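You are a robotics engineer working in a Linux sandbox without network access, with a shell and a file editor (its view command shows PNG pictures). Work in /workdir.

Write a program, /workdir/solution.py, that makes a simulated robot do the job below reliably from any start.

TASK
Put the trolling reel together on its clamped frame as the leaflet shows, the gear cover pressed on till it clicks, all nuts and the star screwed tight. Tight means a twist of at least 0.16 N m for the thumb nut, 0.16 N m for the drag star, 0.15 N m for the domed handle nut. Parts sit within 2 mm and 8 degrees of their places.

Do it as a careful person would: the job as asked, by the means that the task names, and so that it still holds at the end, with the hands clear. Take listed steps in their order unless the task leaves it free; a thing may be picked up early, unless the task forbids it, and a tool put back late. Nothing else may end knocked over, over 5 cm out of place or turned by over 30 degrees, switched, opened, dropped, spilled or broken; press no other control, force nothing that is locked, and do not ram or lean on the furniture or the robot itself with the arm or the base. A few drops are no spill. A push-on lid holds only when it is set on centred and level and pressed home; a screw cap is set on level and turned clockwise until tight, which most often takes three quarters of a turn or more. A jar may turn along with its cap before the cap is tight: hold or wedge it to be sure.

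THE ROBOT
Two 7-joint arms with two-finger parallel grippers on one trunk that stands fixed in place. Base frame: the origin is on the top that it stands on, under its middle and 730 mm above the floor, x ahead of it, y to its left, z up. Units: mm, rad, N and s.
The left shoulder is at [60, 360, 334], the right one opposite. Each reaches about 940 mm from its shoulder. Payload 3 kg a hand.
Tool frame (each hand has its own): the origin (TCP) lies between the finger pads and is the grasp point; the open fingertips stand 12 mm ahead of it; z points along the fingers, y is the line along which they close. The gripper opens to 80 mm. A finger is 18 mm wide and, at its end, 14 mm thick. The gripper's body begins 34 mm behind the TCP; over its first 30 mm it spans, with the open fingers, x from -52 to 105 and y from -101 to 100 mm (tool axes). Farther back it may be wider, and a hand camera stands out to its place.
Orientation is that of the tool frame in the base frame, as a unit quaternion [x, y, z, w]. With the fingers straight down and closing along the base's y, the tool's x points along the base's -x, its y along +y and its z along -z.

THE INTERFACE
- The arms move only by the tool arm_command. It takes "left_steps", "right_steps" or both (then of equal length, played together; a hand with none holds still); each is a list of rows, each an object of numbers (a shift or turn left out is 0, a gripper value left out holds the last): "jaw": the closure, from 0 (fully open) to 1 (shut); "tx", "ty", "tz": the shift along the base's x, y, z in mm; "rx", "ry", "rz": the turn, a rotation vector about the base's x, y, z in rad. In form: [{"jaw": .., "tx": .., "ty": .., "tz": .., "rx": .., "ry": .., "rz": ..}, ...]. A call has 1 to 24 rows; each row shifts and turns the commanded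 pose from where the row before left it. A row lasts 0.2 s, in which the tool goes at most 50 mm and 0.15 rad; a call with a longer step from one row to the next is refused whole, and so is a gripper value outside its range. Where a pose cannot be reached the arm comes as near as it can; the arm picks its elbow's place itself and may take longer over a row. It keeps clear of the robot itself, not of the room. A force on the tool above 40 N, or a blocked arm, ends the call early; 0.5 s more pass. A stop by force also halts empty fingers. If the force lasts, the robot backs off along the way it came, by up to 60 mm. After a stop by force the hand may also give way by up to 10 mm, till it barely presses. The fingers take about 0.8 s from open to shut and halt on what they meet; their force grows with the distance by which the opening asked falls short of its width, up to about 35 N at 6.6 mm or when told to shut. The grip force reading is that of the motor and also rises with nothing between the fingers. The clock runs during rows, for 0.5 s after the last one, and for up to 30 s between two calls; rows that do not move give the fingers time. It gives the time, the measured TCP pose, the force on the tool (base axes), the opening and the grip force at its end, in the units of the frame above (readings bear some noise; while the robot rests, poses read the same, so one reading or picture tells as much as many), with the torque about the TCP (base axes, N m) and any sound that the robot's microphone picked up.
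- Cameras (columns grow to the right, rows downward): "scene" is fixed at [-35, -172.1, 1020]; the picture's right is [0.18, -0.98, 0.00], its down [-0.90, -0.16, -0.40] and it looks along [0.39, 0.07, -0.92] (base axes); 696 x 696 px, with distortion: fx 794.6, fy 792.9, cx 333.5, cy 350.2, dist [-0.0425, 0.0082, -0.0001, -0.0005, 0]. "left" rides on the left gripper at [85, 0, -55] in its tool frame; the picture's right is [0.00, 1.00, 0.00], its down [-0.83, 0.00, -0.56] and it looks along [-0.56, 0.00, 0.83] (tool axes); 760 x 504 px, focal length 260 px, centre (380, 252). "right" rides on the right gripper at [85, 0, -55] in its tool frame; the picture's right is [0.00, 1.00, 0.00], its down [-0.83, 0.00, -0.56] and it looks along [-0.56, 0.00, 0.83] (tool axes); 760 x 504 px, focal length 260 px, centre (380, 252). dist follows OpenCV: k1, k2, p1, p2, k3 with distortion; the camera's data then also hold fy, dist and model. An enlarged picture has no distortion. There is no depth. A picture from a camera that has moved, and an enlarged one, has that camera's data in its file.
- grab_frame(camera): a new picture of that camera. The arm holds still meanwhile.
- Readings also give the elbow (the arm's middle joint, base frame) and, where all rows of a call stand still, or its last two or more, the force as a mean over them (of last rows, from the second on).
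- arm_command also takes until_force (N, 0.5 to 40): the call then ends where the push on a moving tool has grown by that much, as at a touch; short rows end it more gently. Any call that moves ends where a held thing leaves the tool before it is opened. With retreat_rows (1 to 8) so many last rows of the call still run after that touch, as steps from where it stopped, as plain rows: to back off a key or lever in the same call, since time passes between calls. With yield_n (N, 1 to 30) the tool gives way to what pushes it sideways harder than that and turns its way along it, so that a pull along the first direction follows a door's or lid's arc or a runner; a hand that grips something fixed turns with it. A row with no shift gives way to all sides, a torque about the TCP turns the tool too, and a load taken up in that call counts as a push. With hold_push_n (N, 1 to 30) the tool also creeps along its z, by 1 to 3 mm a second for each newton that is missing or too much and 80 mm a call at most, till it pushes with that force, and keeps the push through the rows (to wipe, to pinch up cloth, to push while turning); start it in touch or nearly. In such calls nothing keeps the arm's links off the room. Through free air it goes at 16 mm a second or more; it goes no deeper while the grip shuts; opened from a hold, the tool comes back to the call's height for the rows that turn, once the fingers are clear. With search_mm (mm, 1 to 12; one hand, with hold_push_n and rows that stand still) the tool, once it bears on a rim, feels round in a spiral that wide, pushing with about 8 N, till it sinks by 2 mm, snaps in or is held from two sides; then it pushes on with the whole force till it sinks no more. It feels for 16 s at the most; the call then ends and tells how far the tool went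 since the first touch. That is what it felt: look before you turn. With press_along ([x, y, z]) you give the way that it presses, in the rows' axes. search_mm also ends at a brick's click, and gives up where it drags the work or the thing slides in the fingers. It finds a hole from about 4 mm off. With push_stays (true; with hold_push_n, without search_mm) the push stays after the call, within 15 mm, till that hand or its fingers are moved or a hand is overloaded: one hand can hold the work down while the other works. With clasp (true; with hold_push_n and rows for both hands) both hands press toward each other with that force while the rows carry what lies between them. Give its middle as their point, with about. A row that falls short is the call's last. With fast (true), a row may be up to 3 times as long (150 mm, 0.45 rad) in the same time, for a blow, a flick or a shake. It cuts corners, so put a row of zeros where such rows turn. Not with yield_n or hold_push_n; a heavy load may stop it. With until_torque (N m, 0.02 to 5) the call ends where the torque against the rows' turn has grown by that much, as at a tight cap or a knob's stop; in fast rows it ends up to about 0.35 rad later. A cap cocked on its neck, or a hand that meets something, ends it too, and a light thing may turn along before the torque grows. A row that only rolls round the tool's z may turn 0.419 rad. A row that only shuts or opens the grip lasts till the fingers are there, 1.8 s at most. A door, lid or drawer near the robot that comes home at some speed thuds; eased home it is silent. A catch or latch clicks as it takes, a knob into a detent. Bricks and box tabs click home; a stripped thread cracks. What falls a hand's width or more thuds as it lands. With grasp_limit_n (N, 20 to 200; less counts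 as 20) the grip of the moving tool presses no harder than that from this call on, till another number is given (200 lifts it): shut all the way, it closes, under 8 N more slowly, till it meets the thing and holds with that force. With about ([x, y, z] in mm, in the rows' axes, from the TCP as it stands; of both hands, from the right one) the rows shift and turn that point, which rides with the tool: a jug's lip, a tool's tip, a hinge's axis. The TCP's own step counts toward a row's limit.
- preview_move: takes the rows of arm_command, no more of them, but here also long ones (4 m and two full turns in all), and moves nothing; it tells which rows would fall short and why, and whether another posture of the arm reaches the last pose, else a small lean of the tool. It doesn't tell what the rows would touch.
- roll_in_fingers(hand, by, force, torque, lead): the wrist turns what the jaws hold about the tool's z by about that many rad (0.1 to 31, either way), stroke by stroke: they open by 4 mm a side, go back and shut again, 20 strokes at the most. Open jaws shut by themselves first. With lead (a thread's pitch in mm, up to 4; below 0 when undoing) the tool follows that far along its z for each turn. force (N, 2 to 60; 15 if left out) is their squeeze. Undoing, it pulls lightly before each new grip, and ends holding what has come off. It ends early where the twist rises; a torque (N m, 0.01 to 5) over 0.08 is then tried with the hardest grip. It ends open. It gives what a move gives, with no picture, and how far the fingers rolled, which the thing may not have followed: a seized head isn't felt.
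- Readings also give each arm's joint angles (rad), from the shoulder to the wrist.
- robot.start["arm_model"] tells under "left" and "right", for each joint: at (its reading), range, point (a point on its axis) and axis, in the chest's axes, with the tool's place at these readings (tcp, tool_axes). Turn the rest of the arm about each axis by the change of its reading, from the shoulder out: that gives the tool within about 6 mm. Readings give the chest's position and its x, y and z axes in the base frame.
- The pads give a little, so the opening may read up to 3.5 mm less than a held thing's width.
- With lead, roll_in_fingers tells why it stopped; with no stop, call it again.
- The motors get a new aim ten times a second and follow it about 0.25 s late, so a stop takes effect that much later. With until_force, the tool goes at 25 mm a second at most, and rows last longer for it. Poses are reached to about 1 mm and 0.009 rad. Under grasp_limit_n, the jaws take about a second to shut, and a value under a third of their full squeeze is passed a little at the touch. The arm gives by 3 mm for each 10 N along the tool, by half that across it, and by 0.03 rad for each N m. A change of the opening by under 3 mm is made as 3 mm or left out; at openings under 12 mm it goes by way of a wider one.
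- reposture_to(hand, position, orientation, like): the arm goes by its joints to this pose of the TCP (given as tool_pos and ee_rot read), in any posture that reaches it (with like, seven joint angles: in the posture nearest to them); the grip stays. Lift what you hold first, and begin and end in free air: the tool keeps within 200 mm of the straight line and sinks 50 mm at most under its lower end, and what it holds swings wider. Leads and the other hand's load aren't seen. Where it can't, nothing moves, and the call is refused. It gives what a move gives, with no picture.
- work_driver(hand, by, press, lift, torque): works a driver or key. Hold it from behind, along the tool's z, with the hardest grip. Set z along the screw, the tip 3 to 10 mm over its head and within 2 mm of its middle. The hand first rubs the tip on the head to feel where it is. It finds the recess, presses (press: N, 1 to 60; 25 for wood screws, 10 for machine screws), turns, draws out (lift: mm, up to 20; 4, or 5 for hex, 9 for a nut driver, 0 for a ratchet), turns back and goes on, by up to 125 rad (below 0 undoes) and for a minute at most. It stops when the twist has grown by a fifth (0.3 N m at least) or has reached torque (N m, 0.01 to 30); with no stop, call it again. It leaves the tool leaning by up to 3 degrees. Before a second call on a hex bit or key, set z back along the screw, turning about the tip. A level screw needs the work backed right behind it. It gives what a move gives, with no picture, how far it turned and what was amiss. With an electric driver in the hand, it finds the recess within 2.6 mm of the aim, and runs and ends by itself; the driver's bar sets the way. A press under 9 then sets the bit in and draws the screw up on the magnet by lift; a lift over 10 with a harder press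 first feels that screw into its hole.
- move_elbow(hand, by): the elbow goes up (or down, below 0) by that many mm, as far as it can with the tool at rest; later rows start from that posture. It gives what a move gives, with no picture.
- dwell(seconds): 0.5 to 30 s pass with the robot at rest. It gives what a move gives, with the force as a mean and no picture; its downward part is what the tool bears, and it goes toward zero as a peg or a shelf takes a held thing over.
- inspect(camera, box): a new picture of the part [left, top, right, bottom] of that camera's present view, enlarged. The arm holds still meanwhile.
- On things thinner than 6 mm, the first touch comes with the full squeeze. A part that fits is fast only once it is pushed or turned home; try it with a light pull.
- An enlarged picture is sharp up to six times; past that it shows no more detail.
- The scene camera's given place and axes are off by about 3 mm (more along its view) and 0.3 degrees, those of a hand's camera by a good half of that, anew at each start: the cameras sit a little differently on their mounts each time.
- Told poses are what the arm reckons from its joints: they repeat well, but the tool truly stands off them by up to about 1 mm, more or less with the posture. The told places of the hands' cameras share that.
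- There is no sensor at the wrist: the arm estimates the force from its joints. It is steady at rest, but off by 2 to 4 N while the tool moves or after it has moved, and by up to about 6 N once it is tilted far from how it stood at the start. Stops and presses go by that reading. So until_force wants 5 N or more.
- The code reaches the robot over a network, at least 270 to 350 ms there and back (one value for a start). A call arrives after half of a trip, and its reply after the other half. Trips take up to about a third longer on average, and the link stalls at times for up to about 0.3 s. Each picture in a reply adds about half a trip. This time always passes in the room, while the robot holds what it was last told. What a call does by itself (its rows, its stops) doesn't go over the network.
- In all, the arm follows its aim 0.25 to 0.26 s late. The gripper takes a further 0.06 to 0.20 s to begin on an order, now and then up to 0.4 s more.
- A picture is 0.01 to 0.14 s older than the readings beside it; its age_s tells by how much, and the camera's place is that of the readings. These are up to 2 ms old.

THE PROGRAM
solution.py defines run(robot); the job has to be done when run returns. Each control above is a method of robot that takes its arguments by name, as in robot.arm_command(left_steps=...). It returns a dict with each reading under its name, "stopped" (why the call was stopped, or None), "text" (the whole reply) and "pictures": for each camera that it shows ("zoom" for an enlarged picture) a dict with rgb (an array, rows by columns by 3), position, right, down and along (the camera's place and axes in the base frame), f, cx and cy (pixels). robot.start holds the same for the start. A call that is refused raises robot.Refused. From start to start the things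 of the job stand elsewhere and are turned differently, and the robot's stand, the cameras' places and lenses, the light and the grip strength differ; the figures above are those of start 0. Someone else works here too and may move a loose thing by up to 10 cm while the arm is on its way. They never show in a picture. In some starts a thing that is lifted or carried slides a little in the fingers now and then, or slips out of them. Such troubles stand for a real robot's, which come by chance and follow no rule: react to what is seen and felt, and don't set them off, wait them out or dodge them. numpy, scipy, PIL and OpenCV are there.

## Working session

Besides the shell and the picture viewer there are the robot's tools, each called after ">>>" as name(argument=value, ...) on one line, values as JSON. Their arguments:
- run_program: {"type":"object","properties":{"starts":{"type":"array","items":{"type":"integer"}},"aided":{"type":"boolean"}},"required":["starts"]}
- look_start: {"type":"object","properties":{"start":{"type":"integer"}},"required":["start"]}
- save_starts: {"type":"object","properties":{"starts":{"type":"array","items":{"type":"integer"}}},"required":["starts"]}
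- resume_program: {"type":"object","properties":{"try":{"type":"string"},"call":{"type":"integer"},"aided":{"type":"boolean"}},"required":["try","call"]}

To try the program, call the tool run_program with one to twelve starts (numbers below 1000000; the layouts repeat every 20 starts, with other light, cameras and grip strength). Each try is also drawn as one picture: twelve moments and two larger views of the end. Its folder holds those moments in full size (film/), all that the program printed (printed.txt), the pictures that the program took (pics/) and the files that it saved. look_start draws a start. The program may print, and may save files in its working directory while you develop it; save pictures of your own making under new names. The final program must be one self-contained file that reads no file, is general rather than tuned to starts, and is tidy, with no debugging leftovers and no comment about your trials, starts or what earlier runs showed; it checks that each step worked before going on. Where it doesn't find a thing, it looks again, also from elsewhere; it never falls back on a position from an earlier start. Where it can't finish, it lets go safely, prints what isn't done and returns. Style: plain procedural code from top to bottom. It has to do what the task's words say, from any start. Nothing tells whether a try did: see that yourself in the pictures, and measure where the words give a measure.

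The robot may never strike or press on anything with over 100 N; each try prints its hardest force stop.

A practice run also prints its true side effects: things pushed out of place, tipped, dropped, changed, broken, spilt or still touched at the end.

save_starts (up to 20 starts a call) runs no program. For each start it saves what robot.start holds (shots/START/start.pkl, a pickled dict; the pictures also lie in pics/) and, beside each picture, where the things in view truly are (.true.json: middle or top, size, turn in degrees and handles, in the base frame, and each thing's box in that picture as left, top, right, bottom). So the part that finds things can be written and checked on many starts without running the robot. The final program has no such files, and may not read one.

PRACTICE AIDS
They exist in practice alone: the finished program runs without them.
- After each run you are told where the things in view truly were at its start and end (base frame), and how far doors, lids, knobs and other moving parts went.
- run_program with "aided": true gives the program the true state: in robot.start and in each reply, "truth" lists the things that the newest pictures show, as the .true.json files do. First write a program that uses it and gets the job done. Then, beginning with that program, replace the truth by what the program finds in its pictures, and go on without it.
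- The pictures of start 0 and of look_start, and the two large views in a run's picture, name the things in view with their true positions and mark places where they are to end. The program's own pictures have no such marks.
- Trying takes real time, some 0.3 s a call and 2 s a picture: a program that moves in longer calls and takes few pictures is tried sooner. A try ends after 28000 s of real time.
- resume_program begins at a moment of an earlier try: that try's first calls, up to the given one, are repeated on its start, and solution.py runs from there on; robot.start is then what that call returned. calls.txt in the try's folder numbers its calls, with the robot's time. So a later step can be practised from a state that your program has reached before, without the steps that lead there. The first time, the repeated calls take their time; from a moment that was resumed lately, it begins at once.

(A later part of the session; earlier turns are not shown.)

>>> run_program(starts=[2,5,6,9,10,11,13,16,17,18,19,12], aided=true)

```text
start 2: the program ran to its end; ended at 135 s after 92 calls; force stops 0; side effects: none; picture: runs/016_start2/film.png
truly, at the start (base frame, mm): reel pillar middle [415.0, 100.0, 36.0], turned -90.0 degrees; reel pillar middle [415.0, 165.0, 36.0], turned -90.0 degrees; reel foot middle [213.0, 118.0, 36.0], turned 167.0 degrees; wound reel spool middle [450.0, -330.0, 56.0], turned -90.0 degrees; reel head plate middle [448.0, -185.0, 43.0], turned -90.0 degrees; small pinion middle [456.0, 24.0, 7.0], turned -166.0 degrees; main gear middle [330.0, -347.0, 19.0], turned -90.0 degrees; black drag washer middle [350.0, 100.0, 19.0], turned -90.0 degrees; steel washer middle [283.0, 106.0, 9.0], turned -86.0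 degrees; white spacer sleeve middle [248.0, -313.0, 16.0], turned -50.0 degrees; reel handle middle [281.0, -203.0, 17.0], turned -97.0 degrees; thumb nut middle [454.0, -45.0, 7.0], turned -173.0 degrees; thumb nut middle [179.0, -107.0, 7.0], turned 119.0 degrees; thumb nut middle [493.0, -89.0, 7.0], turned 25.0 degrees; gear cover middle [334.0, -171.0, 20.0], turned -88.0 degrees; drag star middle [330.0, -260.0, 19.0], turned -90.0 degrees
truly, at the end (base frame, mm): reel pillar middle [415.0, 100.0, 36.0], turned -90.0 degrees; reel pillar middle [415.0, 165.0, 36.0], turned -90.0 degrees; reel foot middle [213.0, 118.0, 36.0], turned 167.0 degrees; wound reel spool middle [450.0, -330.0, 56.0], turned -90.0 degrees; reel head plate middle [448.0, -185.0, 43.0], turned -90.0 degrees; small pinion middle [456.0, 24.0, 7.0], turned -166.0 degrees; black drag washer middle [350.0, 100.0, 19.0], turned -90.0 degrees; steel washer middle [283.0, 106.0, 9.0], turned -86.0 degrees; thumb nut middle [454.0, -45.0, 7.0], turned -173.0 degrees; thumb nut middle [179.0, -107.0, 7.0], turned 119.0 degrees; thumb nut middle [493.0, -89.0, 7.0], turned 25.0 degrees; domed handle nut middle [73.0, -138.0, 9.0], turned 178.0 degrees; leaflet middle [624.0, -95.0, 133.0], turned -90.0 degrees; leaflet middle [836.0, -192.0, 133.0], turned 90.0 degrees; white mailer tuck flap middle [783.0, 165.0, 2.0], turned to -0.0 degrees (shut 90.0, open 0.0); green lead boot middle [404.0, 301.0, 21.0], turned 180.0 degrees
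truly, parts that move: white mailer tuck flap turns from 90 (shut) to 0 (open) degrees: -0 at the start, -0 to -0 on the way, -0 at the end
dt 3.9 dq 1.31 err [-0.4 -0.  -0.1] qerr 0.02
dt 3.0 dq 0.59 err [0.2 0.5 0. ] qerr 0.01
dt 3.4 dq 0.64 err [-0.3 -0.3  0.1] qerr 0.09
dt 3.2 dq 0.41 err [-0.2  0.1 -0.4] qerr 0.03
dt 3.8 dq 0.79 err [ 0.2 -0.4  0. ] qerr 0.05
dt 3.9 dq 0.58 err [ 0.4  1.1 -0.1] qerr 0.01
dt 3.9 dq 0.60 err [-0.4  0.1 -0.6] qerr 0.03
dt 4.0 dq 0.36 err [-0.3 -0.7 -0.4] qerr 0.01
dt 3.9 dq 0.87 err [-0.2 -1.  -0.6] qerr 0.03
dt 5.2 dq 1.66 err [0. 0. 0.] qerr 0.01
dt 5.4 dq 2.62 err [-0.2  0.  -0.5] qerr 0.01
dt 2.2 dq 0.29 err [0.  0.1 0. ] qerr 0.00
dt 3.9 dq 1.57 err [ 0.   0.1 -0.1] qerr 0.01
dt 3.9 dq 1.57 err [ 0.5  0.4 -0.2] qerr 0.03
black drag washer dt 6.2 dq 0.39 err [-0.5 -0.5 -0.1] qerr 0.02
dt 2.0 dq 0.20 err [ 0.2  0.1 -0.3] qerr 0.02
reel pillar dt 2.1 dq 0.15 err [0.1 0.  0.4] qerr 0.02
dt 2.2 dq 0.24 err [ 0.   0.4 -0.4] qerr 0.03
reel pillar dt 2.6 dq 0.46 err [ 0.1 -0.4 -0.3] qerr 0.02
dt 2.0 dq 0.22 err [-0.2  0.6  0. ] qerr 0.02
steel washer dt 2.6 dq 0.45 err [-0.4 -0.3 -0.3] qerr 0.03
dt 2.0 dq 0.19 err [0.3 0.1 0.3] qerr 0.05
thumb nut dt 5.7 dq 0.76 err [0.1 0.  0. ] qerr 0.02
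dt 1.9 dq 0.17 err [0.2 0.3 0.3] qerr 0.02
reel handle dt 3.6 dq 0.40 err [0.6 0.4 0.1] qerr 0.16
dt 4.4 dq 0.18 err [ 0.1 -0.1  0.4] qerr 0.11
gear cover dt 6.7 dq 1.54 err [0.  0.2 0.1] qerr 0.02
dt 3.1 dq 0.20 err [ 0.1 -0.3  0.1] qerr 0.02
drag star dt 5.6 dq 0.94 err [0.4 0.  0.2] qerr 0.01
dt 2.0 dq 0.17 err [ 0.1 -0.5  0.2] qerr 0.04
wound reel spool dt 4.8 dq 0.56 err [-0.1 -0.1 -0.9] qerr 0.04
dt 3.1 dq 0.18 err [ 0.7  0.1 -0.1] qerr 0.09
main gear NO POSE
white spacer sleeve dt 4.6 dq 0.82 err [ 0.8  0.2 -0.3] qerr 0.06
dt 2.0 dq 0.17 err [ 0.7 -0.1 -0.4] qerr 0.08
thumb nut dt 6.0 dq 0.75 err [-0.1 -0.2  0.4] qerr 0.03
dt 2.0 dq 0.25 err [ 0.4 -1.   0. ] qerr 0.03
real 163.9396677017212

start 5: the program ran to its end; ended at 105 s after 75 calls; force stops 0; side effects: none; picture: runs/016_start5/film.png
truly, at the start (base frame, mm): reel pillar middle [415.0, 100.0, 36.0], turned -90.0 degrees; reel pillar middle [415.0, 165.0, 36.0], turned -90.0 degrees; reel foot middle [345.0, 214.0, 28.0], turned -178.0 degrees; wound reel spool middle [463.0, -356.0, 54.0], turned 14.0 degrees; reel head plate middle [448.0, -201.0, 43.0], turned -91.0 degrees; small pinion middle [187.0, -76.0, 7.0], turned -105.0 degrees; main gear middle [330.0, -347.0, 19.0], turned -90.0 degrees; black drag washer middle [350.0, 100.0, 19.0], turned -90.0 degrees; steel washer middle [350.0, 165.0, 18.0], turned -90.0 degrees; white spacer sleeve middle [100.0, -58.0, 8.0], turned -168.0 degrees; reel handle middle [170.0, 63.0, 15.0], turned -105.0 degrees; thumb nut middle [261.0, 132.0, 15.0], turned 64.0 degrees; thumb nut middle [479.0, 111.0, 15.0], turned 99.0 degrees; thumb nut middle [195.0, -35.0, 7.0], turned -79.0 degrees; gear cover middle [185.0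, -199.0, 17.0], turned 169.0 degrees; drag star middle [330.0, -260.0, 19.0], turned -90.0 degrees
truly, at the end (base frame, mm): reel pillar middle [415.0, 100.0, 36.0], turned -90.0 degrees; reel pillar middle [415.0, 165.0, 36.0], turned -90.0 degrees; reel foot middle [345.0, 214.0, 28.0], turned -178.0 degrees; wound reel spool middle [463.0, -356.0, 54.0], turned 14.0 degrees; reel head plate middle [448.0, -201.0, 43.0], turned -91.0 degrees; small pinion middle [187.0, -76.0, 7.0], turned -105.0 degrees; main gear middle [330.0, -347.0, 19.0], turned -90.0 degrees; black drag washer middle [350.0, 100.0, 19.0], turned -90.0 degrees; steel washer middle [350.0, 165.0, 18.0], turned -90.0 degrees; white spacer sleeve middle [100.0, -58.0, 8.0], turned -168.0 degrees; reel handle middle [170.0, 63.0, 15.0], turned -105.0 degrees; thumb nut middle [261.0, 132.0, 15.0], turned 64.0 degrees; thumb nut middle [479.0, 111.0, 15.0], turned 99.0 degrees; thumb nut middle [195.0, -35.0, 7.0], turned -79.0 degrees; gear cover middle [185.0, -199.0, 17.0], turned 169.0 degrees; drag star middle [330.0, -260.0, 19.0], turned -90.0 degrees
dt 3.2 dq 1.13 err [-0.3  0.5 -0.3] qerr 0.02
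dt 2.7 dq 0.49 err [-0.3  0.1  0.2] qerr 0.00
dt 3.2 dq 0.65 err [ 0.   0.  -0.3] qerr 0.08
dt 3.2 dq 0.41 err [-0.4  0.1 -0.1] qerr 0.02
dt 3.8 dq 0.78 err [-0.2  0.  -0.3] qerr 0.06
dt 3.8 dq 0.59 err [ 0.4  1.  -0.1] qerr 0.00
dt 3.9 dq 0.60 err [ 0.1 -0.2 -0.2] qerr 0.04
dt 3.7 dq 0.36 err [ 0.4 -0.7  0.1] qerr 0.01
dt 3.9 dq 0.87 err [ 0.1 -0.4 -0.6] qerr 0.03
dt 5.2 dq 1.68 err [-0.2 -0.1  0.2] qerr 0.02
dt 5.2 dq 2.62 err [-0.2  0.1 -0.3] qerr 0.01
dt 2.0 dq 0.29 err [-0.4  0.5  0.1] qerr 0.02
dt 3.7 dq 1.57 err [ 0.5 -0.1  0.1] qerr 0.01
dt 3.8 dq 1.57 err [-0.2  0.3 -0.2] qerr 0.01
black drag washer dt 5.7 dq 0.39 err [ 0.7 -0.1  0.5] qerr 0.02
dt 1.9 dq 0.19 err [ 0.2  0.6 -0.7] qerr 0.02
reel pillar dt 2.0 dq 0.15 err [0.5 0.5 0.3] qerr 0.02
dt 2.0 dq 0.25 err [-0.4  0.1  0.3] qerr 0.02
reel pillar dt 2.4 dq 0.46 err [ 0.  -0.3  0.2] qerr 0.01
dt 1.9 dq 0.22 err [ 0.1  1.  -0.3] qerr 0.02
thumb nut dt 1.9 dq 0.13 err [-0.4 -0.4 -0.2] qerr 0.01
dt 2.1 dq 0.24 err [-0.5 -0.2 -0.8] qerr 0.02
reel foot dt 2.1 dq 0.27 err [-0.2  0.4 -0.5] qerr 0.02
dt 2.0 dq 0.25 err [-0.2  0.1 -0.6] qerr 0.01
thumb nut dt 4.9 dq 1.26 err [0.3 0.4 0.1] qerr 0.06
dt 1.9 dq 0.21 err [0.6 0.3 0.4] qerr 0.07
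small pinion dt 1.8 dq 0.12 err [-0.5 -0.1 -0.1] qerr 0.07
dt 1.9 dq 0.19 err [ 0.4 -0.1 -0.4] qerr 0.07
gear cover dt 4.3 dq 0.30 err [-0.6  0.1 -0.8] qerr 0.06
dt 4.1 dq 0.18 err [0.3 0.2 0.6] qerr 0.03
drag star dt 4.9 dq 0.69 err [-0.1  0.6  0.1] qerr 0.03
dt 1.9 dq 0.27 err [-0.1  0.4 -0.1] qerr 0.03
real 144.2591369152069

start 6: the program ran to its end; ended at 92 s after 55 calls; force stops 0; side effects: none; picture: runs/016_start6/film.png
truly, at the start (base frame, mm): reel pillar middle [415.0, -300.0, 36.0], turned -90.0 degrees; reel pillar middle [415.0, -235.0, 36.0], turned -90.0 degrees; reel foot middle [196.0, -369.0, 28.0], turned -169.0 degrees; wound reel spool middle [450.0, -730.0, 56.0], turned -90.0 degrees; reel head plate middle [444.0, -564.0, 43.0], turned -87.0 degrees; small pinion middle [233.0, -492.0, 7.0], turned 178.0 degrees; main gear middle [330.0, -747.0, 19.0], turned -90.0 degrees; black drag washer middle [350.0, -300.0, 19.0], turned -90.0 degrees; steel washer middle [262.0, -238.0, 9.0], turned -96.0 degrees; white spacer sleeve middle [149.0, -638.0, 8.0], turned -161.0 degrees; reel handle middle [232.0, -769.0, 23.0], turned 134.0 degrees; thumb nut middle [238.0, -299.0, 15.0], turned -28.0 degrees; thumb nut middle [459.0, -259.0, 15.0], turned -43.0 degrees; thumb nut middle [496.0, -166.0, 7.0], turned -173.0 degrees; gear cover middle [107.0, -528.0, 12.0], turned 82.0 degrees; drag star middle [330.0, -660.0, 19.0], turned -90.0 degrees
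truly, at the end (base frame, mm): reel pillar middle [415.0, -300.0, 36.0], turned -90.0 degrees; reel pillar middle [415.0, -235.0, 36.0], turned -90.0 degrees; reel foot middle [196.0, -369.0, 28.0], turned -169.0 degrees; wound reel spool middle [450.0, -730.0, 56.0], turned -90.0 degrees; reel head plate middle [444.0, -564.0, 43.0], turned -87.0 degrees; small pinion middle [233.0, -492.0, 7.0], turned 178.0 degrees; black drag washer middle [350.0, -300.0, 19.0], turned -90.0 degrees; steel washer middle [262.0, -238.0, 9.0], turned -96.0 degrees; thumb nut middle [238.0, -299.0, 15.0], turned -28.0 degrees; thumb nut middle [459.0, -259.0, 15.0], turned -43.0 degrees; thumb nut middle [496.0, -166.0, 7.0], turned -173.0 degrees; gear cover middle [107.0, -528.0, 12.0], turned 82.0 degrees; drag star middle [330.0, -660.0, 19.0], turned -90.0 degrees; domed handle nut middle [208.0, -443.0, 9.0], turned -19.0 degrees; leaflet middle [624.0, -495.0, 133.0], turned -90.0 degrees
dt 2.9 dq 0.44 err [ 0.  -0.2 -0.2] qerr 0.01
dt 3.3 dq 0.87 err [ 0.1 -0.2  0.1] qerr 0.01
dt 4.8 dq 1.63 err [-0.3  0.2 -0.2] qerr 0.02
dt 3.5 dq 0.51 err [0.3 0.1 0.2] qerr 0.01
dt 3.6 dq 0.68 err [ 0.   0.2 -0.1] qerr 0.01
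dt 3.6 dq 0.56 err [-0.2 -0.3 -0.3] qerr 0.03
dt 3.4 dq 0.58 err [ 0.3  0.6 -0.3] qerr 0.01
dt 3.7 dq 0.40 err [ 0.3 -1.2  0.1] qerr 0.03
dt 3.3 dq 0.48 err [-0.3  0.   0.1] qerr 0.02
dt 3.8 dq 0.84 err [ 0.6  0.2 -0.4] qerr 0.01
dt 5.6 dq 2.63 err [ 0.2  0.4 -0.2] qerr 0.04
dt 3.1 dq 0.39 err [-0.3  0.3  0.1] qerr 0.06
dt 3.9 dq 1.55 err [-0.3  0.1 -0.2] qerr 0.00
dt 3.9 dq 1.57 err [-0.1 -0.3 -0.4] qerr 0.01
black drag washer dt 6.0 dq 0.68 err [ 0.  -0.5  0.3] qerr 0.01
dt 2.0 dq 0.17 err [-0.6  0.6  0.7] qerr 0.05
thumb nut dt 2.5 dq 0.41 err [-0.7  0.4  0.1] qerr 0.03
dt 2.0 dq 0.21 err [-0.2 -0.   0. ] qerr 0.03
thumb nut dt 2.1 dq 0.20 err [ 0.   0.  -0.1] qerr 0.00
dt 2.1 dq 0.19 err [-0.1  0.1  0.3] qerr 0.01
thumb nut dt 4.8 dq 0.57 err [-0.2  0.2  0.1] qerr 0.04
dt 2.8 dq 0.18 err [-0.5 -0.9 -0.3] qerr 0.07
reel foot NO POSE
small pinion dt 7.9 dq 1.41 err [-0.2  0.4  0.2] qerr 0.03
dt 2.0 dq 0.15 err [ 0.7  0.2 -0. ] qerr 0.10
real 117.14450907707214

start 9: the program ran to its end; ended at 106 s after 71 calls; force stops 0; side effects: none; picture: runs/016_start9/film.png
truly, at the start (base frame, mm): reel pillar middle [415.0, 100.0, 36.0], turned -90.0 degrees; reel pillar middle [415.0, 165.0, 36.0], turned -90.0 degrees; reel foot middle [476.0, -88.0, 28.0], turned -26.0 degrees; wound reel spool middle [450.0, -330.0, 56.0], turned -90.0 degrees; reel head plate middle [445.0, -193.0, 43.0], turned -90.0 degrees; small pinion middle [322.0, 226.0, 7.0], turned 22.0 degrees; main gear middle [330.0, -347.0, 19.0], turned -90.0 degrees; black drag washer middle [350.0, 100.0, 19.0], turned -90.0 degrees; steel washer middle [350.0, 165.0, 18.0], turned -90.0 degrees; white spacer sleeve middle [319.0, -190.0, 16.0], turned -12.0 degrees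; reel handle middle [228.0, -157.0, 31.0], turned -102.0 degrees; thumb nut middle [379.0, 251.0, 11.0], turned -1.0 degrees; thumb nut middle [492.0, 11.0, 7.0], turned 159.0 degrees; thumb nut middle [118.0, -127.0, 7.0], turned 32.0 degrees; gear cover middle [162.0, -46.0, 12.0], turned -69.0 degrees; drag star middle [330.0, -260.0, 19.0], turned -90.0 degrees
truly, at the end (base frame, mm): reel pillar middle [415.0, 100.0, 36.0], turned -90.0 degrees; reel pillar middle [415.0, 165.0, 36.0], turned -90.0 degrees; reel foot middle [476.0, -88.0, 28.0], turned -26.0 degrees; wound reel spool middle [450.0, -330.0, 56.0], turned -90.0 degrees; reel head plate middle [445.0, -193.0, 43.0], turned -90.0 degrees; small pinion middle [322.0, 226.0, 7.0], turned 22.0 degrees; main gear middle [330.0, -347.0, 19.0], turned -90.0 degrees; black drag washer middle [350.0, 100.0, 19.0], turned -90.0 degrees; steel washer middle [350.0, 165.0, 18.0], turned -90.0 degrees; white spacer sleeve middle [319.0, -190.0, 16.0], turned -12.0 degrees; reel handle middle [228.0, -157.0, 31.0], turned -102.0 degrees; thumb nut middle [379.0, 251.0, 11.0], turned -1.0 degrees; thumb nut middle [492.0, 11.0, 7.0], turned 159.0 degrees; thumb nut middle [118.0, -127.0, 7.0], turned 32.0 degrees; gear cover middle [162.0, -46.0, 12.0], turned -69.0 degrees; drag star middle [330.0, -260.0, 19.0], turned -90.0 degrees
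dt 3.1 dq 0.92 err [ 0.2 -0.1 -0.1] qerr 0.02
dt 2.9 dq 0.50 err [-0.2  0.  -0.1] qerr 0.01
dt 3.2 dq 0.65 err [-0.1  0.2 -0.1] qerr 0.09
dt 3.1 dq 0.41 err [ 0.5 -0.1 -0.3] qerr 0.03
dt 3.9 dq 0.79 err [ 0.2 -0.2 -0.1] qerr 0.06
dt 3.8 dq 0.58 err [ 0.1 -0.3  0.4] qerr 0.01
dt 3.9 dq 0.60 err [ 0.  -0.1  0.2] qerr 0.03
dt 3.2 dq 0.37 err [-0.2  0.3 -0.3] qerr 0.02
dt 3.8 dq 0.87 err [-0.1  0.1 -0.9] qerr 0.02
dt 4.4 dq 1.67 err [-0.2 -0.2 -0.4] qerr 0.06
dt 5.4 dq 2.60 err [ 0.1 -0.4 -0.2] qerr 0.02
dt 2.0 dq 0.29 err [ 0.  -0.4 -0.4] qerr 0.01
dt 3.9 dq 1.58 err [-0.2  0.  -0.4] qerr 0.02
dt 3.8 dq 1.57 err [-0.3 -0.5 -0.2] qerr 0.03
reel pillar dt 5.9 dq 0.51 err [-0.5  0.4  0.4] qerr 0.01
dt 2.0 dq 0.22 err [-0.3 -0.1 -0.7] qerr 0.01
reel pillar dt 2.0 dq 0.09 err [ 0.1  0.3 -0.1] qerr 0.02
dt 2.1 dq 0.24 err [-0.4 -0.2 -0.5] qerr 0.03
thumb nut dt 2.1 dq 0.15 err [ 0.3 -0.5 -0.2] qerr 0.01
dt 2.1 dq 0.31 err [-0.5 -0.4 -0.2] qerr 0.01
small pinion dt 2.7 dq 0.53 err [-0.1  0.   0. ] qerr 0.02
dt 2.0 dq 0.23 err [-0.2 -0.7 -0.5] qerr 0.01
reel foot dt 3.8 dq 0.79 err [0.3 0.8 0.4] qerr 0.00
dt 2.0 dq 0.19 err [0.3 0.8 0.1] qerr 0.01
reel head plate NO POSE
white spacer sleeve dt 5.3 dq 0.61 err [-0.3 -0.7 -0.2] qerr 0.04
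dt 2.0 dq 0.26 err [0.3 0.4 0.4] qerr 0.04
reel handle dt 2.8 dq 0.29 err [ 1.  -0.2  0.1] qerr 0.18
dt 5.1 dq 0.19 err [-0.1 -0.  -0.1] qerr 0.16
wound reel spool dt 6.1 dq 0.73 err [ 0.   0.  -0.3] qerr 0.01
dt 3.0 dq 0.18 err [ 0.7 -0.  -0.2] qerr 0.06
real 136.6097640991211

start 10: the program ran to its end; ended at 123 s after 79 calls; force stops 0; side effects: none; picture: runs/016_start10/film.png
truly, at the start (base frame, mm): reel pillar middle [415.0, -300.0, 36.0], turned -90.0 degrees; reel pillar middle [415.0, -235.0, 36.0], turned -90.0 degrees; reel foot middle [480.0, -459.0, 28.0], turned 79.0 degrees; wound reel spool middle [450.0, -730.0, 56.0], turned -90.0 degrees; reel head plate middle [449.0, -595.0, 43.0], turned -91.0 degrees; small pinion middle [266.0, -211.0, 15.0], turned -151.0 degrees; main gear middle [330.0, -747.0, 19.0], turned -90.0 degrees; black drag washer middle [350.0, -300.0, 19.0], turned -90.0 degrees; steel washer middle [287.0, -260.0, 9.0], turned -117.0 degrees; white spacer sleeve middle [269.0, -692.0, 16.0], turned -157.0 degrees; reel handle middle [282.0, -600.0, 17.0], turned 82.0 degrees; thumb nut middle [130.0, -482.0, 7.0], turned 142.0 degrees; thumb nut middle [176.0, -448.0, 7.0], turned -106.0 degrees; gear cover middle [98.0, -645.0, 12.0], turned 140.0 degrees; drag star middle [331.0, -659.0, 19.0], turned -90.0 degrees; domed handle nut middle [234.0, -745.0, 17.0], turned -92.0 degrees
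truly, at the end (base frame, mm): reel pillar middle [415.0, -300.0, 36.0], turned -90.0 degrees; reel pillar middle [415.0, -235.0, 36.0], turned -90.0 degrees; reel foot middle [480.0, -459.0, 28.0], turned 79.0 degrees; wound reel spool middle [450.0, -730.0, 56.0], turned -90.0 degrees; reel head plate middle [449.0, -595.0, 43.0], turned -91.0 degrees; small pinion middle [266.0, -211.0, 15.0], turned -151.0 degrees; main gear middle [330.0, -747.0, 19.0], turned -90.0 degrees; black drag washer middle [350.0, -300.0, 19.0], turned -90.0 degrees; steel washer middle [287.0, -260.0, 9.0], turned -117.0 degrees; white spacer sleeve middle [269.0, -692.0, 16.0], turned -157.0 degrees; reel handle middle [282.0, -600.0, 17.0], turned 82.0 degrees; thumb nut middle [130.0, -482.0, 7.0], turned 142.0 degrees; thumb nut middle [131.0, -195.0, 7.0], turned -70.0 degrees; thumb nut middle [176.0, -448.0, 7.0], turned -106.0 degrees; gear cover middle [98.0, -645.0, 12.0], turned 140.0 degrees; drag star middle [331.0, -659.0, 19.0], turned -90.0 degrees
dt 3.3 dq 0.83 err [ 0.4  0.1 -0.5] qerr 0.04
dt 3.0 dq 0.63 err [-0.4 -0.3  0.2] qerr 0.01
dt 4.8 dq 1.63 err [-0.4  0.4  0.2] qerr 0.03
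dt 3.2 dq 0.51 err [ 0.4 -0.2 -0.2] qerr 0.01
dt 3.6 dq 0.68 err [0.2 0.  0.1] qerr 0.01
dt 3.7 dq 0.56 err [-0.6 -0.3  0.3] qerr 0.01
dt 3.5 dq 0.59 err [0.6 0.7 0.4] qerr 0.00
dt 3.6 dq 0.40 err [ 1.3  0.1 -0.2] qerr 0.02
dt 3.9 dq 0.47 err [-0.2 -0.4  0.6] qerr 0.04
dt 3.9 dq 0.84 err [ 0.2 -0.5 -0.3] qerr 0.01
dt 5.3 dq 2.62 err [-0.3 -0.1 -0.4] qerr 0.04
dt 2.2 dq 0.39 err [ 0.5  0.2 -0.5] qerr 0.06
dt 3.9 dq 1.55 err [ 0.2 -0.3  0.1] qerr 0.01
dt 3.9 dq 1.57 err [ 0.4 -0.  -0.1] qerr 0.01
reel foot dt 5.7 dq 0.43 err [-0.3  0.1  0.5] qerr 0.01
dt 1.9 dq 0.18 err [ 0.  -0.1  0.5] qerr 0.02
reel head plate NO POSE
wound reel spool dt 6.4 dq 0.46 err [-0.4 -0.1 -0.1] qerr 0.01
dt 1.9 dq 0.15 err [ 0.  -0.3 -0.2] qerr 0.03
main gear dt 6.3 dq 1.71 err [ 0.7  0.  -0.7] qerr 0.04
dt 2.0 dq 0.16 err [-0.3 -0.2  0.2] qerr 0.03
drag star dt 6.3 dq 1.65 err [-0.8 -0.2 -0.1] qerr 0.03
dt 2.0 dq 0.20 err [0.2 0.1 0.3] qerr 0.01
reel handle dt 2.3 dq 0.28 err [ 0.4  0.5 -0.4] qerr 0.09
dt 1.9 dq 0.17 err [ 0.5  0.3 -0.1] qerr 0.04
gear cover dt 5.2 dq 0.75 err [ 0.8 -0.3  0.1] qerr 0.05
dt 1.9 dq 0.17 err [ 0.4  0.4 -0.2] qerr 0.00
black drag washer dt 7.3 dq 1.35 err [ 0.2 -0.4  0.6] qerr 0.06
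NO POSE
reel pillar dt 5.9 dq 1.46 err [ 0.1 -0.1  0.2] qerr 0.10
dt 2.1 dq 0.27 err [-0.2 -0.2 -0.5] qerr 0.03
steel washer dt 5.8 dq 1.92 err [-0.6  0.   0.1] qerr 0.08
dt 1.9 dq 0.23 err [-0.1  0.2 -0.3] qerr 0.16
real 149.1012420654297

start 11: the program ran to its end; ended at 115 s after 81 calls; force stops 0; side effects: none; picture: runs/016_start11/film.png
truly, at the start (base frame, mm): reel pillar middle [415.0, 100.0, 36.0], turned -90.0 degrees; reel pillar middle [415.0, 165.0, 36.0], turned -90.0 degrees; reel foot middle [484.0, 237.0, 11.0], turned 11.0 degrees; wound reel spool middle [435.0, -357.0, 54.0], turned -93.0 degrees; reel head plate middle [438.0, -212.0, 43.0], turned -93.0 degrees; small pinion middle [473.0, 147.0, 15.0], turned 66.0 degrees; main gear middle [330.0, -347.0, 19.0], turned -90.0 degrees; black drag washer middle [350.0, 100.0, 19.0], turned -90.0 degrees; steel washer middle [288.0, 153.0, 9.0], turned -53.0 degrees; white spacer sleeve middle [221.0, -8.0, 8.0], turned 28.0 degrees; reel handle middle [152.0, -107.0, 15.0], turned 5.0 degrees; thumb nut middle [262.0, 228.0, 7.0], turned -29.0 degrees; thumb nut middle [66.0, 110.0, 7.0], turned -153.0 degrees; thumb nut middle [464.0, 98.0, 15.0], turned 93.0 degrees; gear cover middle [108.0, -27.0, 12.0], turned -109.0 degrees; drag star middle [330.0, -260.0, 19.0], turned -93.0 degrees
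truly, at the end (base frame, mm): reel pillar middle [415.0, 100.0, 36.0], turned -90.0 degrees; reel pillar middle [415.0, 165.0, 36.0], turned -90.0 degrees; reel foot middle [484.0, 237.0, 11.0], turned 11.0 degrees; wound reel spool middle [435.0, -357.0, 54.0], turned -93.0 degrees; reel head plate middle [438.0, -212.0, 43.0], turned -93.0 degrees; small pinion middle [473.0, 147.0, 15.0], turned 66.0 degrees; main gear middle [330.0, -347.0, 19.0], turned -90.0 degrees; black drag washer middle [350.0, 100.0, 19.0], turned -90.0 degrees; steel washer middle [288.0, 153.0, 9.0], turned -53.0 degrees; white spacer sleeve middle [221.0, -8.0, 8.0], turned 28.0 degrees; reel handle middle [152.0, -107.0, 15.0], turned 5.0 degrees; thumb nut middle [262.0, 228.0, 7.0], turned -29.0 degrees; thumb nut middle [66.0, 110.0, 7.0], turned -153.0 degrees; thumb nut middle [464.0, 98.0, 15.0], turned 93.0 degrees; gear cover middle [108.0, -27.0, 12.0], turned -109.0 degrees; drag star middle [330.0, -260.0, 19.0], turned -93.0 degrees
dt 2.9 dq 0.91 err [ 0.  -0.2 -0.6] qerr 0.02
dt 2.8 dq 0.50 err [-0.1  0.3 -0.2] qerr 0.01
dt 3.1 dq 0.65 err [ 0.   0.  -0.9] qerr 0.09
dt 3.0 dq 0.41 err [ 0.1 -0.1 -0.2] qerr 0.03
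dt 3.5 dq 0.78 err [-0.2 -0.5  0.3] qerr 0.05
dt 3.2 dq 0.58 err [ 0.4 -0.4 -0.1] qerr 0.01
dt 3.2 dq 0.60 err [ 0.5 -0.3  0.2] qerr 0.03
dt 3.8 dq 0.37 err [ 0.7 -1.5  0.2] qerr 0.01
dt 3.8 dq 0.87 err [ 0.2 -1.1 -0.1] qerr 0.02
dt 5.1 dq 1.65 err [ 0.3 -0.1  0.5] qerr 0.06
dt 5.3 dq 2.60 err [-0.2  0.2  0.1] qerr 0.01
dt 1.9 dq 0.30 err [ 0.1 -0.1 -0.2] qerr 0.01
dt 3.8 dq 1.57 err [ 0.3 -0.5 -0.5] qerr 0.02
dt 3.7 dq 1.58 err [-0.3 -0.3 -0.7] qerr 0.03
black drag washer dt 6.0 dq 0.39 err [ 0.6 -0.4  0.7] qerr 0.02
dt 2.0 dq 0.20 err [ 0.6 -0.4  0.2] qerr 0.03
reel pillar dt 1.9 dq 0.09 err [-0.3  0.   0. ] qerr 0.01
dt 1.9 dq 0.22 err [0.  0.2 0.2] qerr 0.02
reel foot dt 2.5 dq 0.51 err [0.1 0.  0.4] qerr 0.03
dt 2.2 dq 0.40 err [ 0.2 -0.1 -0.5] qerr 0.03
thumb nut dt 4.7 dq 0.96 err [ 0.1  0.1 -0.5] qerr 0.01
setback the arm cannot go there: it found no way there; nothing moved [301. 267. 125.] [ 1.2   0.63 -0.    1.72  0.    0.79  0.42]
setback the arm cannot go there: it found no way there; nothing moved [301. 267. 155.] [1.2  0.58 0.   1.72 0.   0.85 0.42]
dt 2.7 dq 0.31 err [0.6 0.1 0.1] qerr 0.02
steel washer dt 2.5 dq 0.47 err [-0.1 -0.4 -0.1] qerr 0.02
dt 1.8 dq 0.18 err [ 0.4 -0.1  0. ] qerr 0.02
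white spacer sleeve dt 5.7 dq 0.75 err [ 0.6 -0.3 -0.3] qerr 0.01
dt 2.8 dq 0.20 err [ 0.9 -0.1 -0.5] qerr 0.02
reel handle dt 4.9 dq 0.55 err [-0.2 -0.9  0.1] qerr 0.06
dt 1.8 dq 0.17 err [-0.  -0.2  0.2] qerr 0.01
gear cover dt 6.8 dq 1.68 err [ 0.5 -0.6 -0.4] qerr 0.06
NO POSE
thumb nut setback the arm cannot go there: it found no way there; nothing moved [ 66. 110.  75.] [ 1.56  0.29 -0.    2.49  0.    0.36 -2.11]
setback the arm cannot go there: it found no way there; nothing moved [ 66. 110.  75.] [ 1.56  0.29 -0.    2.49  0.    0.36 -2.37]
setback the arm cannot go there: it found no way there; nothing moved [ 66. 110.  75.] [ 1.56  0.29 -0.    2.49  0.    0.36 -2.63]
setback the arm cannot go there: it found no way there; nothing moved [ 66. 110.  75.] [ 1.56  0.29 -0.    2.49  0.    0.36 -2.89]
NO POSE
wound reel spool dt 7.1 dq 2.77 err [-0.2  0.  -0.1] qerr 0.11
dt 2.0 dq 0.27 err [ 0.2 -0.4 -0.2] qerr 0.01
real 153.11372232437134

start 13: the program ran to its end; ended at 122 s after 84 calls; force stops 0; side effects: none; picture: runs/016_start13/film.png
truly, at the start (base frame, mm): reel pillar middle [415.0, -100.0, 36.0], turned -90.0 degrees; reel pillar middle [415.0, -35.0, 36.0], turned -90.0 degrees; reel foot middle [140.0, -41.0, 28.0], turned 137.0 degrees; wound reel spool middle [223.0, -393.0, 54.0], turned 77.0 degrees; reel head plate middle [445.0, -393.0, 43.0], turned -90.0 degrees; small pinion middle [200.0, -283.0, 7.0], turned 0.0 degrees; main gear middle [330.0, -547.0, 19.0], turned -90.0 degrees; black drag washer middle [350.0, -100.0, 19.0], turned -90.0 degrees; steel washer middle [268.0, -88.0, 9.0], turned -70.0 degrees; white spacer sleeve middle [414.0, -548.0, 16.0], turned 1.0 degrees; reel handle middle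 [188.0, -483.0, 22.0], turned -173.0 degrees; thumb nut middle [483.0, -162.0, 7.0], turned 142.0 degrees; thumb nut middle [558.0, 0.0, 7.0], turned 49.0 degrees; thumb nut middle [502.0, 26.0, 7.0], turned 117.0 degrees; gear cover middle [334.0, -350.0, 20.0], turned -14.0 degrees; drag star middle [330.0, -460.0, 19.0], turned -90.0 degrees
truly, at the end (base frame, mm): reel pillar middle [415.0, -100.0, 36.0], turned -90.0 degrees; reel pillar middle [415.0, -35.0, 36.0], turned -90.0 degrees; reel foot middle [140.0, -41.0, 28.0], turned 137.0 degrees; reel head plate middle [445.0, -393.0, 43.0], turned -90.0 degrees; small pinion middle [200.0, -283.0, 7.0], turned 0.0 degrees; main gear middle [330.0, -547.0, 19.0], turned -90.0 degrees; black drag washer middle [350.0, -100.0, 19.0], turned -90.0 degrees; steel washer middle [268.0, -88.0, 9.0], turned -70.0 degrees; white spacer sleeve middle [414.0, -548.0, 16.0], turned 1.0 degrees; thumb nut middle [483.0, -162.0, 7.0], turned 142.0 degrees; thumb nut middle [558.0, 0.0, 7.0], turned 49.0 degrees; thumb nut middle [502.0, 26.0, 7.0], turned 117.0 degrees; gear cover middle [334.0, -350.0, 20.0], turned -14.0 degrees; domed handle nut middle [160.0, -170.0, 9.0], turned 112.0 degrees; rusty steel plate middle [490.0, -820.0, 154.0], turned -87.0 degrees; wire brush middle [370.0, -820.0, 170.0], turned -88.0 degrees
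dt 2.9 dq 0.82 err [-0.1  0.6 -0.4] qerr 0.02
dt 5.2 dq 2.09 err [0.3 0.3 0.2] qerr 0.03
dt 2.9 dq 0.63 err [-0.1  0.2 -0.4] qerr 0.05
dt 3.6 dq 0.35 err [-0.5  0.5  0.3] qerr 0.11
dt 4.2 dq 0.58 err [-0.2 -0.1 -0.2] qerr 0.01
dt 3.3 dq 0.67 err [-0.2 -0.6  0.3] qerr 0.01
dt 4.0 dq 0.60 err [-0.4  0.  -0.1] qerr 0.03
dt 3.8 dq 0.48 err [ 0.4 -1.6  0.3] qerr 0.02
dt 3.1 dq 0.44 err [-0.9  0.1 -0.6] qerr 0.02
dt 4.4 dq 1.22 err [ 0.2 -0.3 -0.5] qerr 0.01
dt 5.2 dq 2.62 err [ 0.   0.  -0.2] qerr 0.02
dt 2.2 dq 0.39 err [0.6 0.5 0.5] qerr 0.04
dt 3.8 dq 1.55 err [ 0.4  0.1 -0.1] qerr 0.01
dt 3.8 dq 1.57 err [ 0.3  0.  -0.2] qerr 0.05
reel pillar dt 6.1 dq 0.42 err [0.4 0.  0.1] qerr 0.13
dt 1.8 dq 0.19 err [-0.   0.1  0.4] qerr 0.01
reel pillar dt 2.0 dq 0.16 err [ 0.5  0.4 -0.1] qerr 0.01
dt 1.9 dq 0.19 err [ 0.2  0.2 -0.3] qerr 0.01
thumb nut dt 2.1 dq 0.25 err [0.6 0.4 0.6] qerr 0.01
dt 2.0 dq 0.21 err [0.2 0.5 0.4] qerr 0.01
thumb nut dt 5.2 dq 0.71 err [ 0.6 -0.8  0.3] qerr 0.01
dt 2.0 dq 0.21 err [ 0.5 -0.2  0.3] qerr 0.02
black drag washer dt 4.4 dq 0.93 err [0.2 0.2 0.6] qerr 0.02
dt 1.8 dq 0.21 err [0.8 0.3 0.4] qerr 0.03
steel washer dt 2.2 dq 0.31 err [-0.1  0.1  0.6] qerr 0.14
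dt 1.9 dq 0.23 err [0.1 0.5 0.3] qerr 0.16
wound reel spool dt 5.3 dq 0.89 err [ 0.1  0.1 -0.3] qerr 0.01
dt 2.0 dq 0.18 err [0.2 0.3 0.3] qerr 0.00
reel handle dt 5.5 dq 0.87 err [-0.2  0.2 -0.2] qerr 0.02
dt 1.8 dq 0.17 err [ 0.  -0.4  0.5] qerr 0.06
main gear dt 5.8 dq 0.88 err [-0.6  0.3  0.3] qerr 0.01
dt 3.0 dq 0.33 err [-0.   0.6  0.3] qerr 0.07
white spacer sleeve dt 4.8 dq 0.34 err [0.7 0.4 0.4] qerr 0.03
dt 3.1 dq 0.39 err [-0.  -0.3 -0.2] qerr 0.02
reel head plate NO POSE
real 156.30793714523315

start 16: the program ran to its end; ended at 107 s after 79 calls; force stops 0; side effects: none; picture: runs/016_start16/film.png
truly, at the start (base frame, mm): reel pillar middle [415.0, 100.0, 36.0], turned -90.0 degrees; reel pillar middle [415.0, 165.0, 36.0], turned -90.0 degrees; reel foot middle [280.0, 143.0, 36.0], turned -96.0 degrees; wound reel spool middle [450.0, -330.0, 56.0], turned -90.0 degrees; reel head plate middle [437.0, -210.0, 43.0], turned -90.0 degrees; small pinion middle [316.0, 212.0, 7.0], turned 22.0 degrees; main gear middle [330.0, -347.0, 19.0], turned -90.0 degrees; black drag washer middle [350.0, 100.0, 19.0], turned -90.0 degrees; steel washer middle [350.0, 165.0, 18.0], turned -90.0 degrees; white spacer sleeve middle [348.0, -115.0, 15.0], turned -178.0 degrees; reel handle middle [219.0, -246.0, 23.0], turned -25.0 degrees; thumb nut middle [293.0, 272.0, 15.0], turned 159.0 degrees; thumb nut middle [460.0, -64.0, 7.0], turned 64.0 degrees; gear cover middle [167.0, 13.0, 12.0], turned -17.0 degrees; drag star middle [330.0, -260.0, 19.0], turned -90.0 degrees; domed handle nut middle [216.0, -95.0, 9.0], turned -57.0 degrees
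truly, at the end (base frame, mm): reel pillar middle [415.0, 100.0, 36.0], turned -90.0 degrees; reel pillar middle [415.0, 165.0, 36.0], turned -90.0 degrees; reel foot middle [280.0, 143.0, 36.0], turned -96.0 degrees; wound reel spool middle [450.0, -330.0, 56.0], turned -90.0 degrees; reel head plate middle [437.0, -210.0, 43.0], turned -90.0 degrees; small pinion middle [316.0, 212.0, 7.0], turned 22.0 degrees; main gear middle [330.0, -347.0, 19.0], turned -90.0 degrees; black drag washer middle [350.0, 100.0, 19.0], turned -90.0 degrees; steel washer middle [350.0, 165.0, 18.0], turned -90.0 degrees; white spacer sleeve middle [348.0, -115.0, 15.0], turned -178.0 degrees; reel handle middle [219.0, -246.0, 23.0], turned -25.0 degrees; thumb nut middle [293.0, 272.0, 15.0], turned 159.0 degrees; thumb nut middle [460.0, -64.0, 7.0], turned 64.0 degrees; gear cover middle [167.0, 13.0, 12.0], turned -17.0 degrees; drag star middle [330.0, -260.0, 19.0], turned -90.0 degrees; domed handle nut middle [216.0, -95.0, 9.0], turned -57.0 degrees
dt 3.1 dq 1.03 err [-0.2 -0.4  0.2] qerr 0.02
dt 2.6 dq 0.50 err [-0.5  0.1  0.2] qerr 0.01
dt 3.3 dq 0.65 err [-0.4  0.2 -0.4] qerr 0.09
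dt 3.0 dq 0.42 err [ 0.4 -0.3 -0.7] qerr 0.03
dt 3.7 dq 0.78 err [ 0.  -0.6  0.3] qerr 0.06
dt 3.8 dq 0.58 err [0.3 0.6 0.1] qerr 0.01
dt 3.9 dq 0.60 err [ 0.  -0.3 -0.4] qerr 0.04
dt 2.9 dq 0.36 err [-0.3  0.6 -0.4] qerr 0.01
dt 3.8 dq 0.87 err [-0.2  0.4  0.1] qerr 0.01
dt 4.3 dq 1.68 err [0.2 0.1 0.4] qerr 0.05
dt 5.2 dq 2.61 err [ 0.   0.3 -0.3] qerr 0.04
dt 2.0 dq 0.30 err [-0.1  0.   0.5] qerr 0.03
dt 3.8 dq 1.57 err [-0.2  0.1 -0.3] qerr 0.04
dt 3.8 dq 1.58 err [-0.6  0.2  0.3] qerr 0.05
white spacer sleeve dt 7.2 dq 1.39 err [-0.8  0.  -0.2] qerr 0.05
dt 2.9 dq 0.20 err [-0.4  0.5 -0.3] qerr 0.03
black drag washer dt 5.1 dq 0.45 err [ 0.2 -1.   0.4] qerr 0.06
dt 1.9 dq 0.18 err [-0.4  0.2  0.2] qerr 0.03
steel washer dt 1.9 dq 0.12 err [ 0.6 -0.3  0.4] qerr 0.01
dt 1.9 dq 0.19 err [-0.2 -0.1  0.2] qerr 0.02
small pinion dt 1.8 dq 0.13 err [ 0.4  0.1 -0.3] qerr 0.03
dt 1.9 dq 0.22 err [-0.2  0.1 -0.3] qerr 0.04
thumb nut dt 1.9 dq 0.09 err [-0.5 -0.1 -0.2] qerr 0.05
setback the arm cannot go there: it found no way there; nothing moved [293. 327. 125.] [ 1.24  0.79 -0.    1.44 -0.    0.92 -0.33]
setback the arm cannot go there: it found no way there; nothing moved [293. 327. 155.] [ 1.24  0.74 -0.    1.43 -0.    0.97 -0.33]
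setback the arm cannot go there: it found no way there; nothing moved [293. 327. 195.] [ 1.24  0.69 -0.    1.41 -0.    1.04 -0.33]
NO POSE
reel pillar dt 5.8 dq 0.20 err [0.1 0.4 0.1] qerr 0.01
dt 2.0 dq 0.23 err [-0.  -0.1 -0.4] qerr 0.02
reel pillar dt 2.4 dq 0.45 err [ 0.1 -0.4  0. ] qerr 0.01
dt 1.9 dq 0.17 err [ 0.1 -0.3  0.5] qerr 0.01
reel head plate NO POSE
drag star dt 5.8 dq 0.97 err [ 0.5 -0.4 -0.3] qerr 0.01
dt 1.9 dq 0.27 err [ 0.2 -0.4  0.2] qerr 0.00
main gear NO POSE
reel handle dt 3.4 dq 0.22 err [ 0.2 -0.5 -0.1] qerr 0.09
dt 4.1 dq 0.18 err [ 0.2 -0.3 -0.6] qerr 0.07
real 144.25025963783264

start 17: the program ran to its end; ended at 102 s after 74 calls; force stops 0; side effects: none; picture: runs/016_start17/film.png
truly, at the start (base frame, mm): reel pillar middle [415.0, 100.0, 36.0], turned -90.0 degrees; reel pillar middle [415.0, 165.0, 36.0], turned -90.0 degrees; reel foot middle [406.0, 233.0, 28.0], turned 8.0 degrees; wound reel spool middle [459.0, -45.0, 45.0], turned -178.0 degrees; reel head plate middle [440.0, -224.0, 43.0], turned -93.0 degrees; small pinion middle [599.0, 161.0, 7.0], turned 152.0 degrees; main gear middle [330.0, -347.0, 19.0], turned -90.0 degrees; black drag washer middle [350.0, 100.0, 19.0], turned -90.0 degrees; steel washer middle [350.0, 165.0, 18.0], turned -90.0 degrees; white spacer sleeve middle [264.0, -293.0, 16.0], turned -179.0 degrees; reel handle middle [178.0, 63.0, 15.0], turned -26.0 degrees; thumb nut middle [514.0, 236.0, 7.0], turned 13.0 degrees; thumb nut middle [165.0, -51.0, 7.0], turned 107.0 degrees; thumb nut middle [305.0, -180.0, 15.0], turned -15.0 degrees; gear cover middle [71.0, -202.0, 12.0], turned 90.0 degrees; drag star middle [330.0, -260.0, 19.0], turned -90.0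 degrees
truly, at the end (base frame, mm): reel pillar middle [415.0, 100.0, 36.0], turned -90.0 degrees; reel pillar middle [415.0, 165.0, 36.0], turned -90.0 degrees; reel foot middle [406.0, 233.0, 28.0], turned 8.0 degrees; wound reel spool middle [459.0, -45.0, 45.0], turned -178.0 degrees; reel head plate middle [440.0, -224.0, 43.0], turned -93.0 degrees; small pinion middle [599.0, 161.0, 7.0], turned 152.0 degrees; main gear middle [330.0, -347.0, 19.0], turned -90.0 degrees; black drag washer middle [350.0, 100.0, 19.0], turned -90.0 degrees; steel washer middle [350.0, 165.0, 18.0], turned -90.0 degrees; white spacer sleeve middle [264.0, -293.0, 16.0], turned -179.0 degrees; reel handle middle [178.0, 63.0, 15.0], turned -26.0 degrees; thumb nut middle [514.0, 236.0, 7.0], turned 13.0 degrees; thumb nut middle [165.0, -51.0, 7.0], turned 107.0 degrees; thumb nut middle [305.0, -180.0, 15.0], turned -15.0 degrees; gear cover middle [71.0, -202.0, 12.0], turned 90.0 degrees; drag star middle [330.0, -260.0, 19.0], turned -90.0 degrees
dt 3.2 dq 1.10 err [-0.3  0.4  0. ] qerr 0.02
dt 2.8 dq 0.50 err [-0.6  0.  -0.4] qerr 0.00
dt 3.2 dq 0.65 err [ 0.   0.5 -0.2] qerr 0.09
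dt 3.1 dq 0.41 err [ 0.1 -0.1 -0.3] qerr 0.02
dt 3.8 dq 0.78 err [-0.2 -0.3  0.4] qerr 0.06
dt 3.2 dq 0.59 err [-0.3  0.1  0.2] qerr 0.01
dt 3.1 dq 0.60 err [ 0.2  0.  -0.2] qerr 0.03
dt 3.3 dq 0.37 err [-0.9  1.  -0.2] qerr 0.03
dt 3.7 dq 0.87 err [-0.2  0.5 -0.5] qerr 0.02
dt 4.5 dq 1.67 err [-0.4  0.   0.1] qerr 0.06
dt 5.3 dq 2.60 err [ 0.   0.  -0.1] qerr 0.03
dt 2.0 dq 0.30 err [0.4 0.3 0.1] qerr 0.02
dt 3.8 dq 1.58 err [ 0.5 -0.1 -0.4] qerr 0.03
dt 3.8 dq 1.57 err [ 0.4  0.2 -0.2] qerr 0.04
wound reel spool dt 4.1 dq 0.25 err [ 0.2 -0.8 -0.1] qerr 0.01
dt 1.9 dq 0.19 err [ 0.4 -0.   0.1] qerr 0.02
reel head plate NO POSE
reel pillar dt 2.5 dq 0.35 err [0.1 0.3 0. ] qerr 0.01
dt 2.0 dq 0.22 err [-0.  -0.2 -0.5] qerr 0.01
reel foot dt 1.9 dq 0.11 err [ 0.5 -0.1 -0.2] qerr 0.03
dt 2.0 dq 0.26 err [-0.4  0.1 -0.3] qerr 0.02
black drag washer dt 3.1 dq 0.86 err [-0.1 -0.5 -0.3] qerr 0.01
dt 1.9 dq 0.20 err [-0.2  0.1 -0.2] qerr 0.02
reel handle dt 2.6 dq 0.55 err [-0.6 -0.4  0.1] qerr 0.04
dt 1.9 dq 0.21 err [ 0.5  0.4 -0.1] qerr 0.05
thumb nut dt 3.4 dq 0.37 err [0.4 0.7 0. ] qerr 0.04
dt 1.9 dq 0.16 err [ 0.2 -0.2  0.3] qerr 0.01
drag star dt 5.3 dq 0.76 err [0.3 0.2 0.1] qerr 0.02
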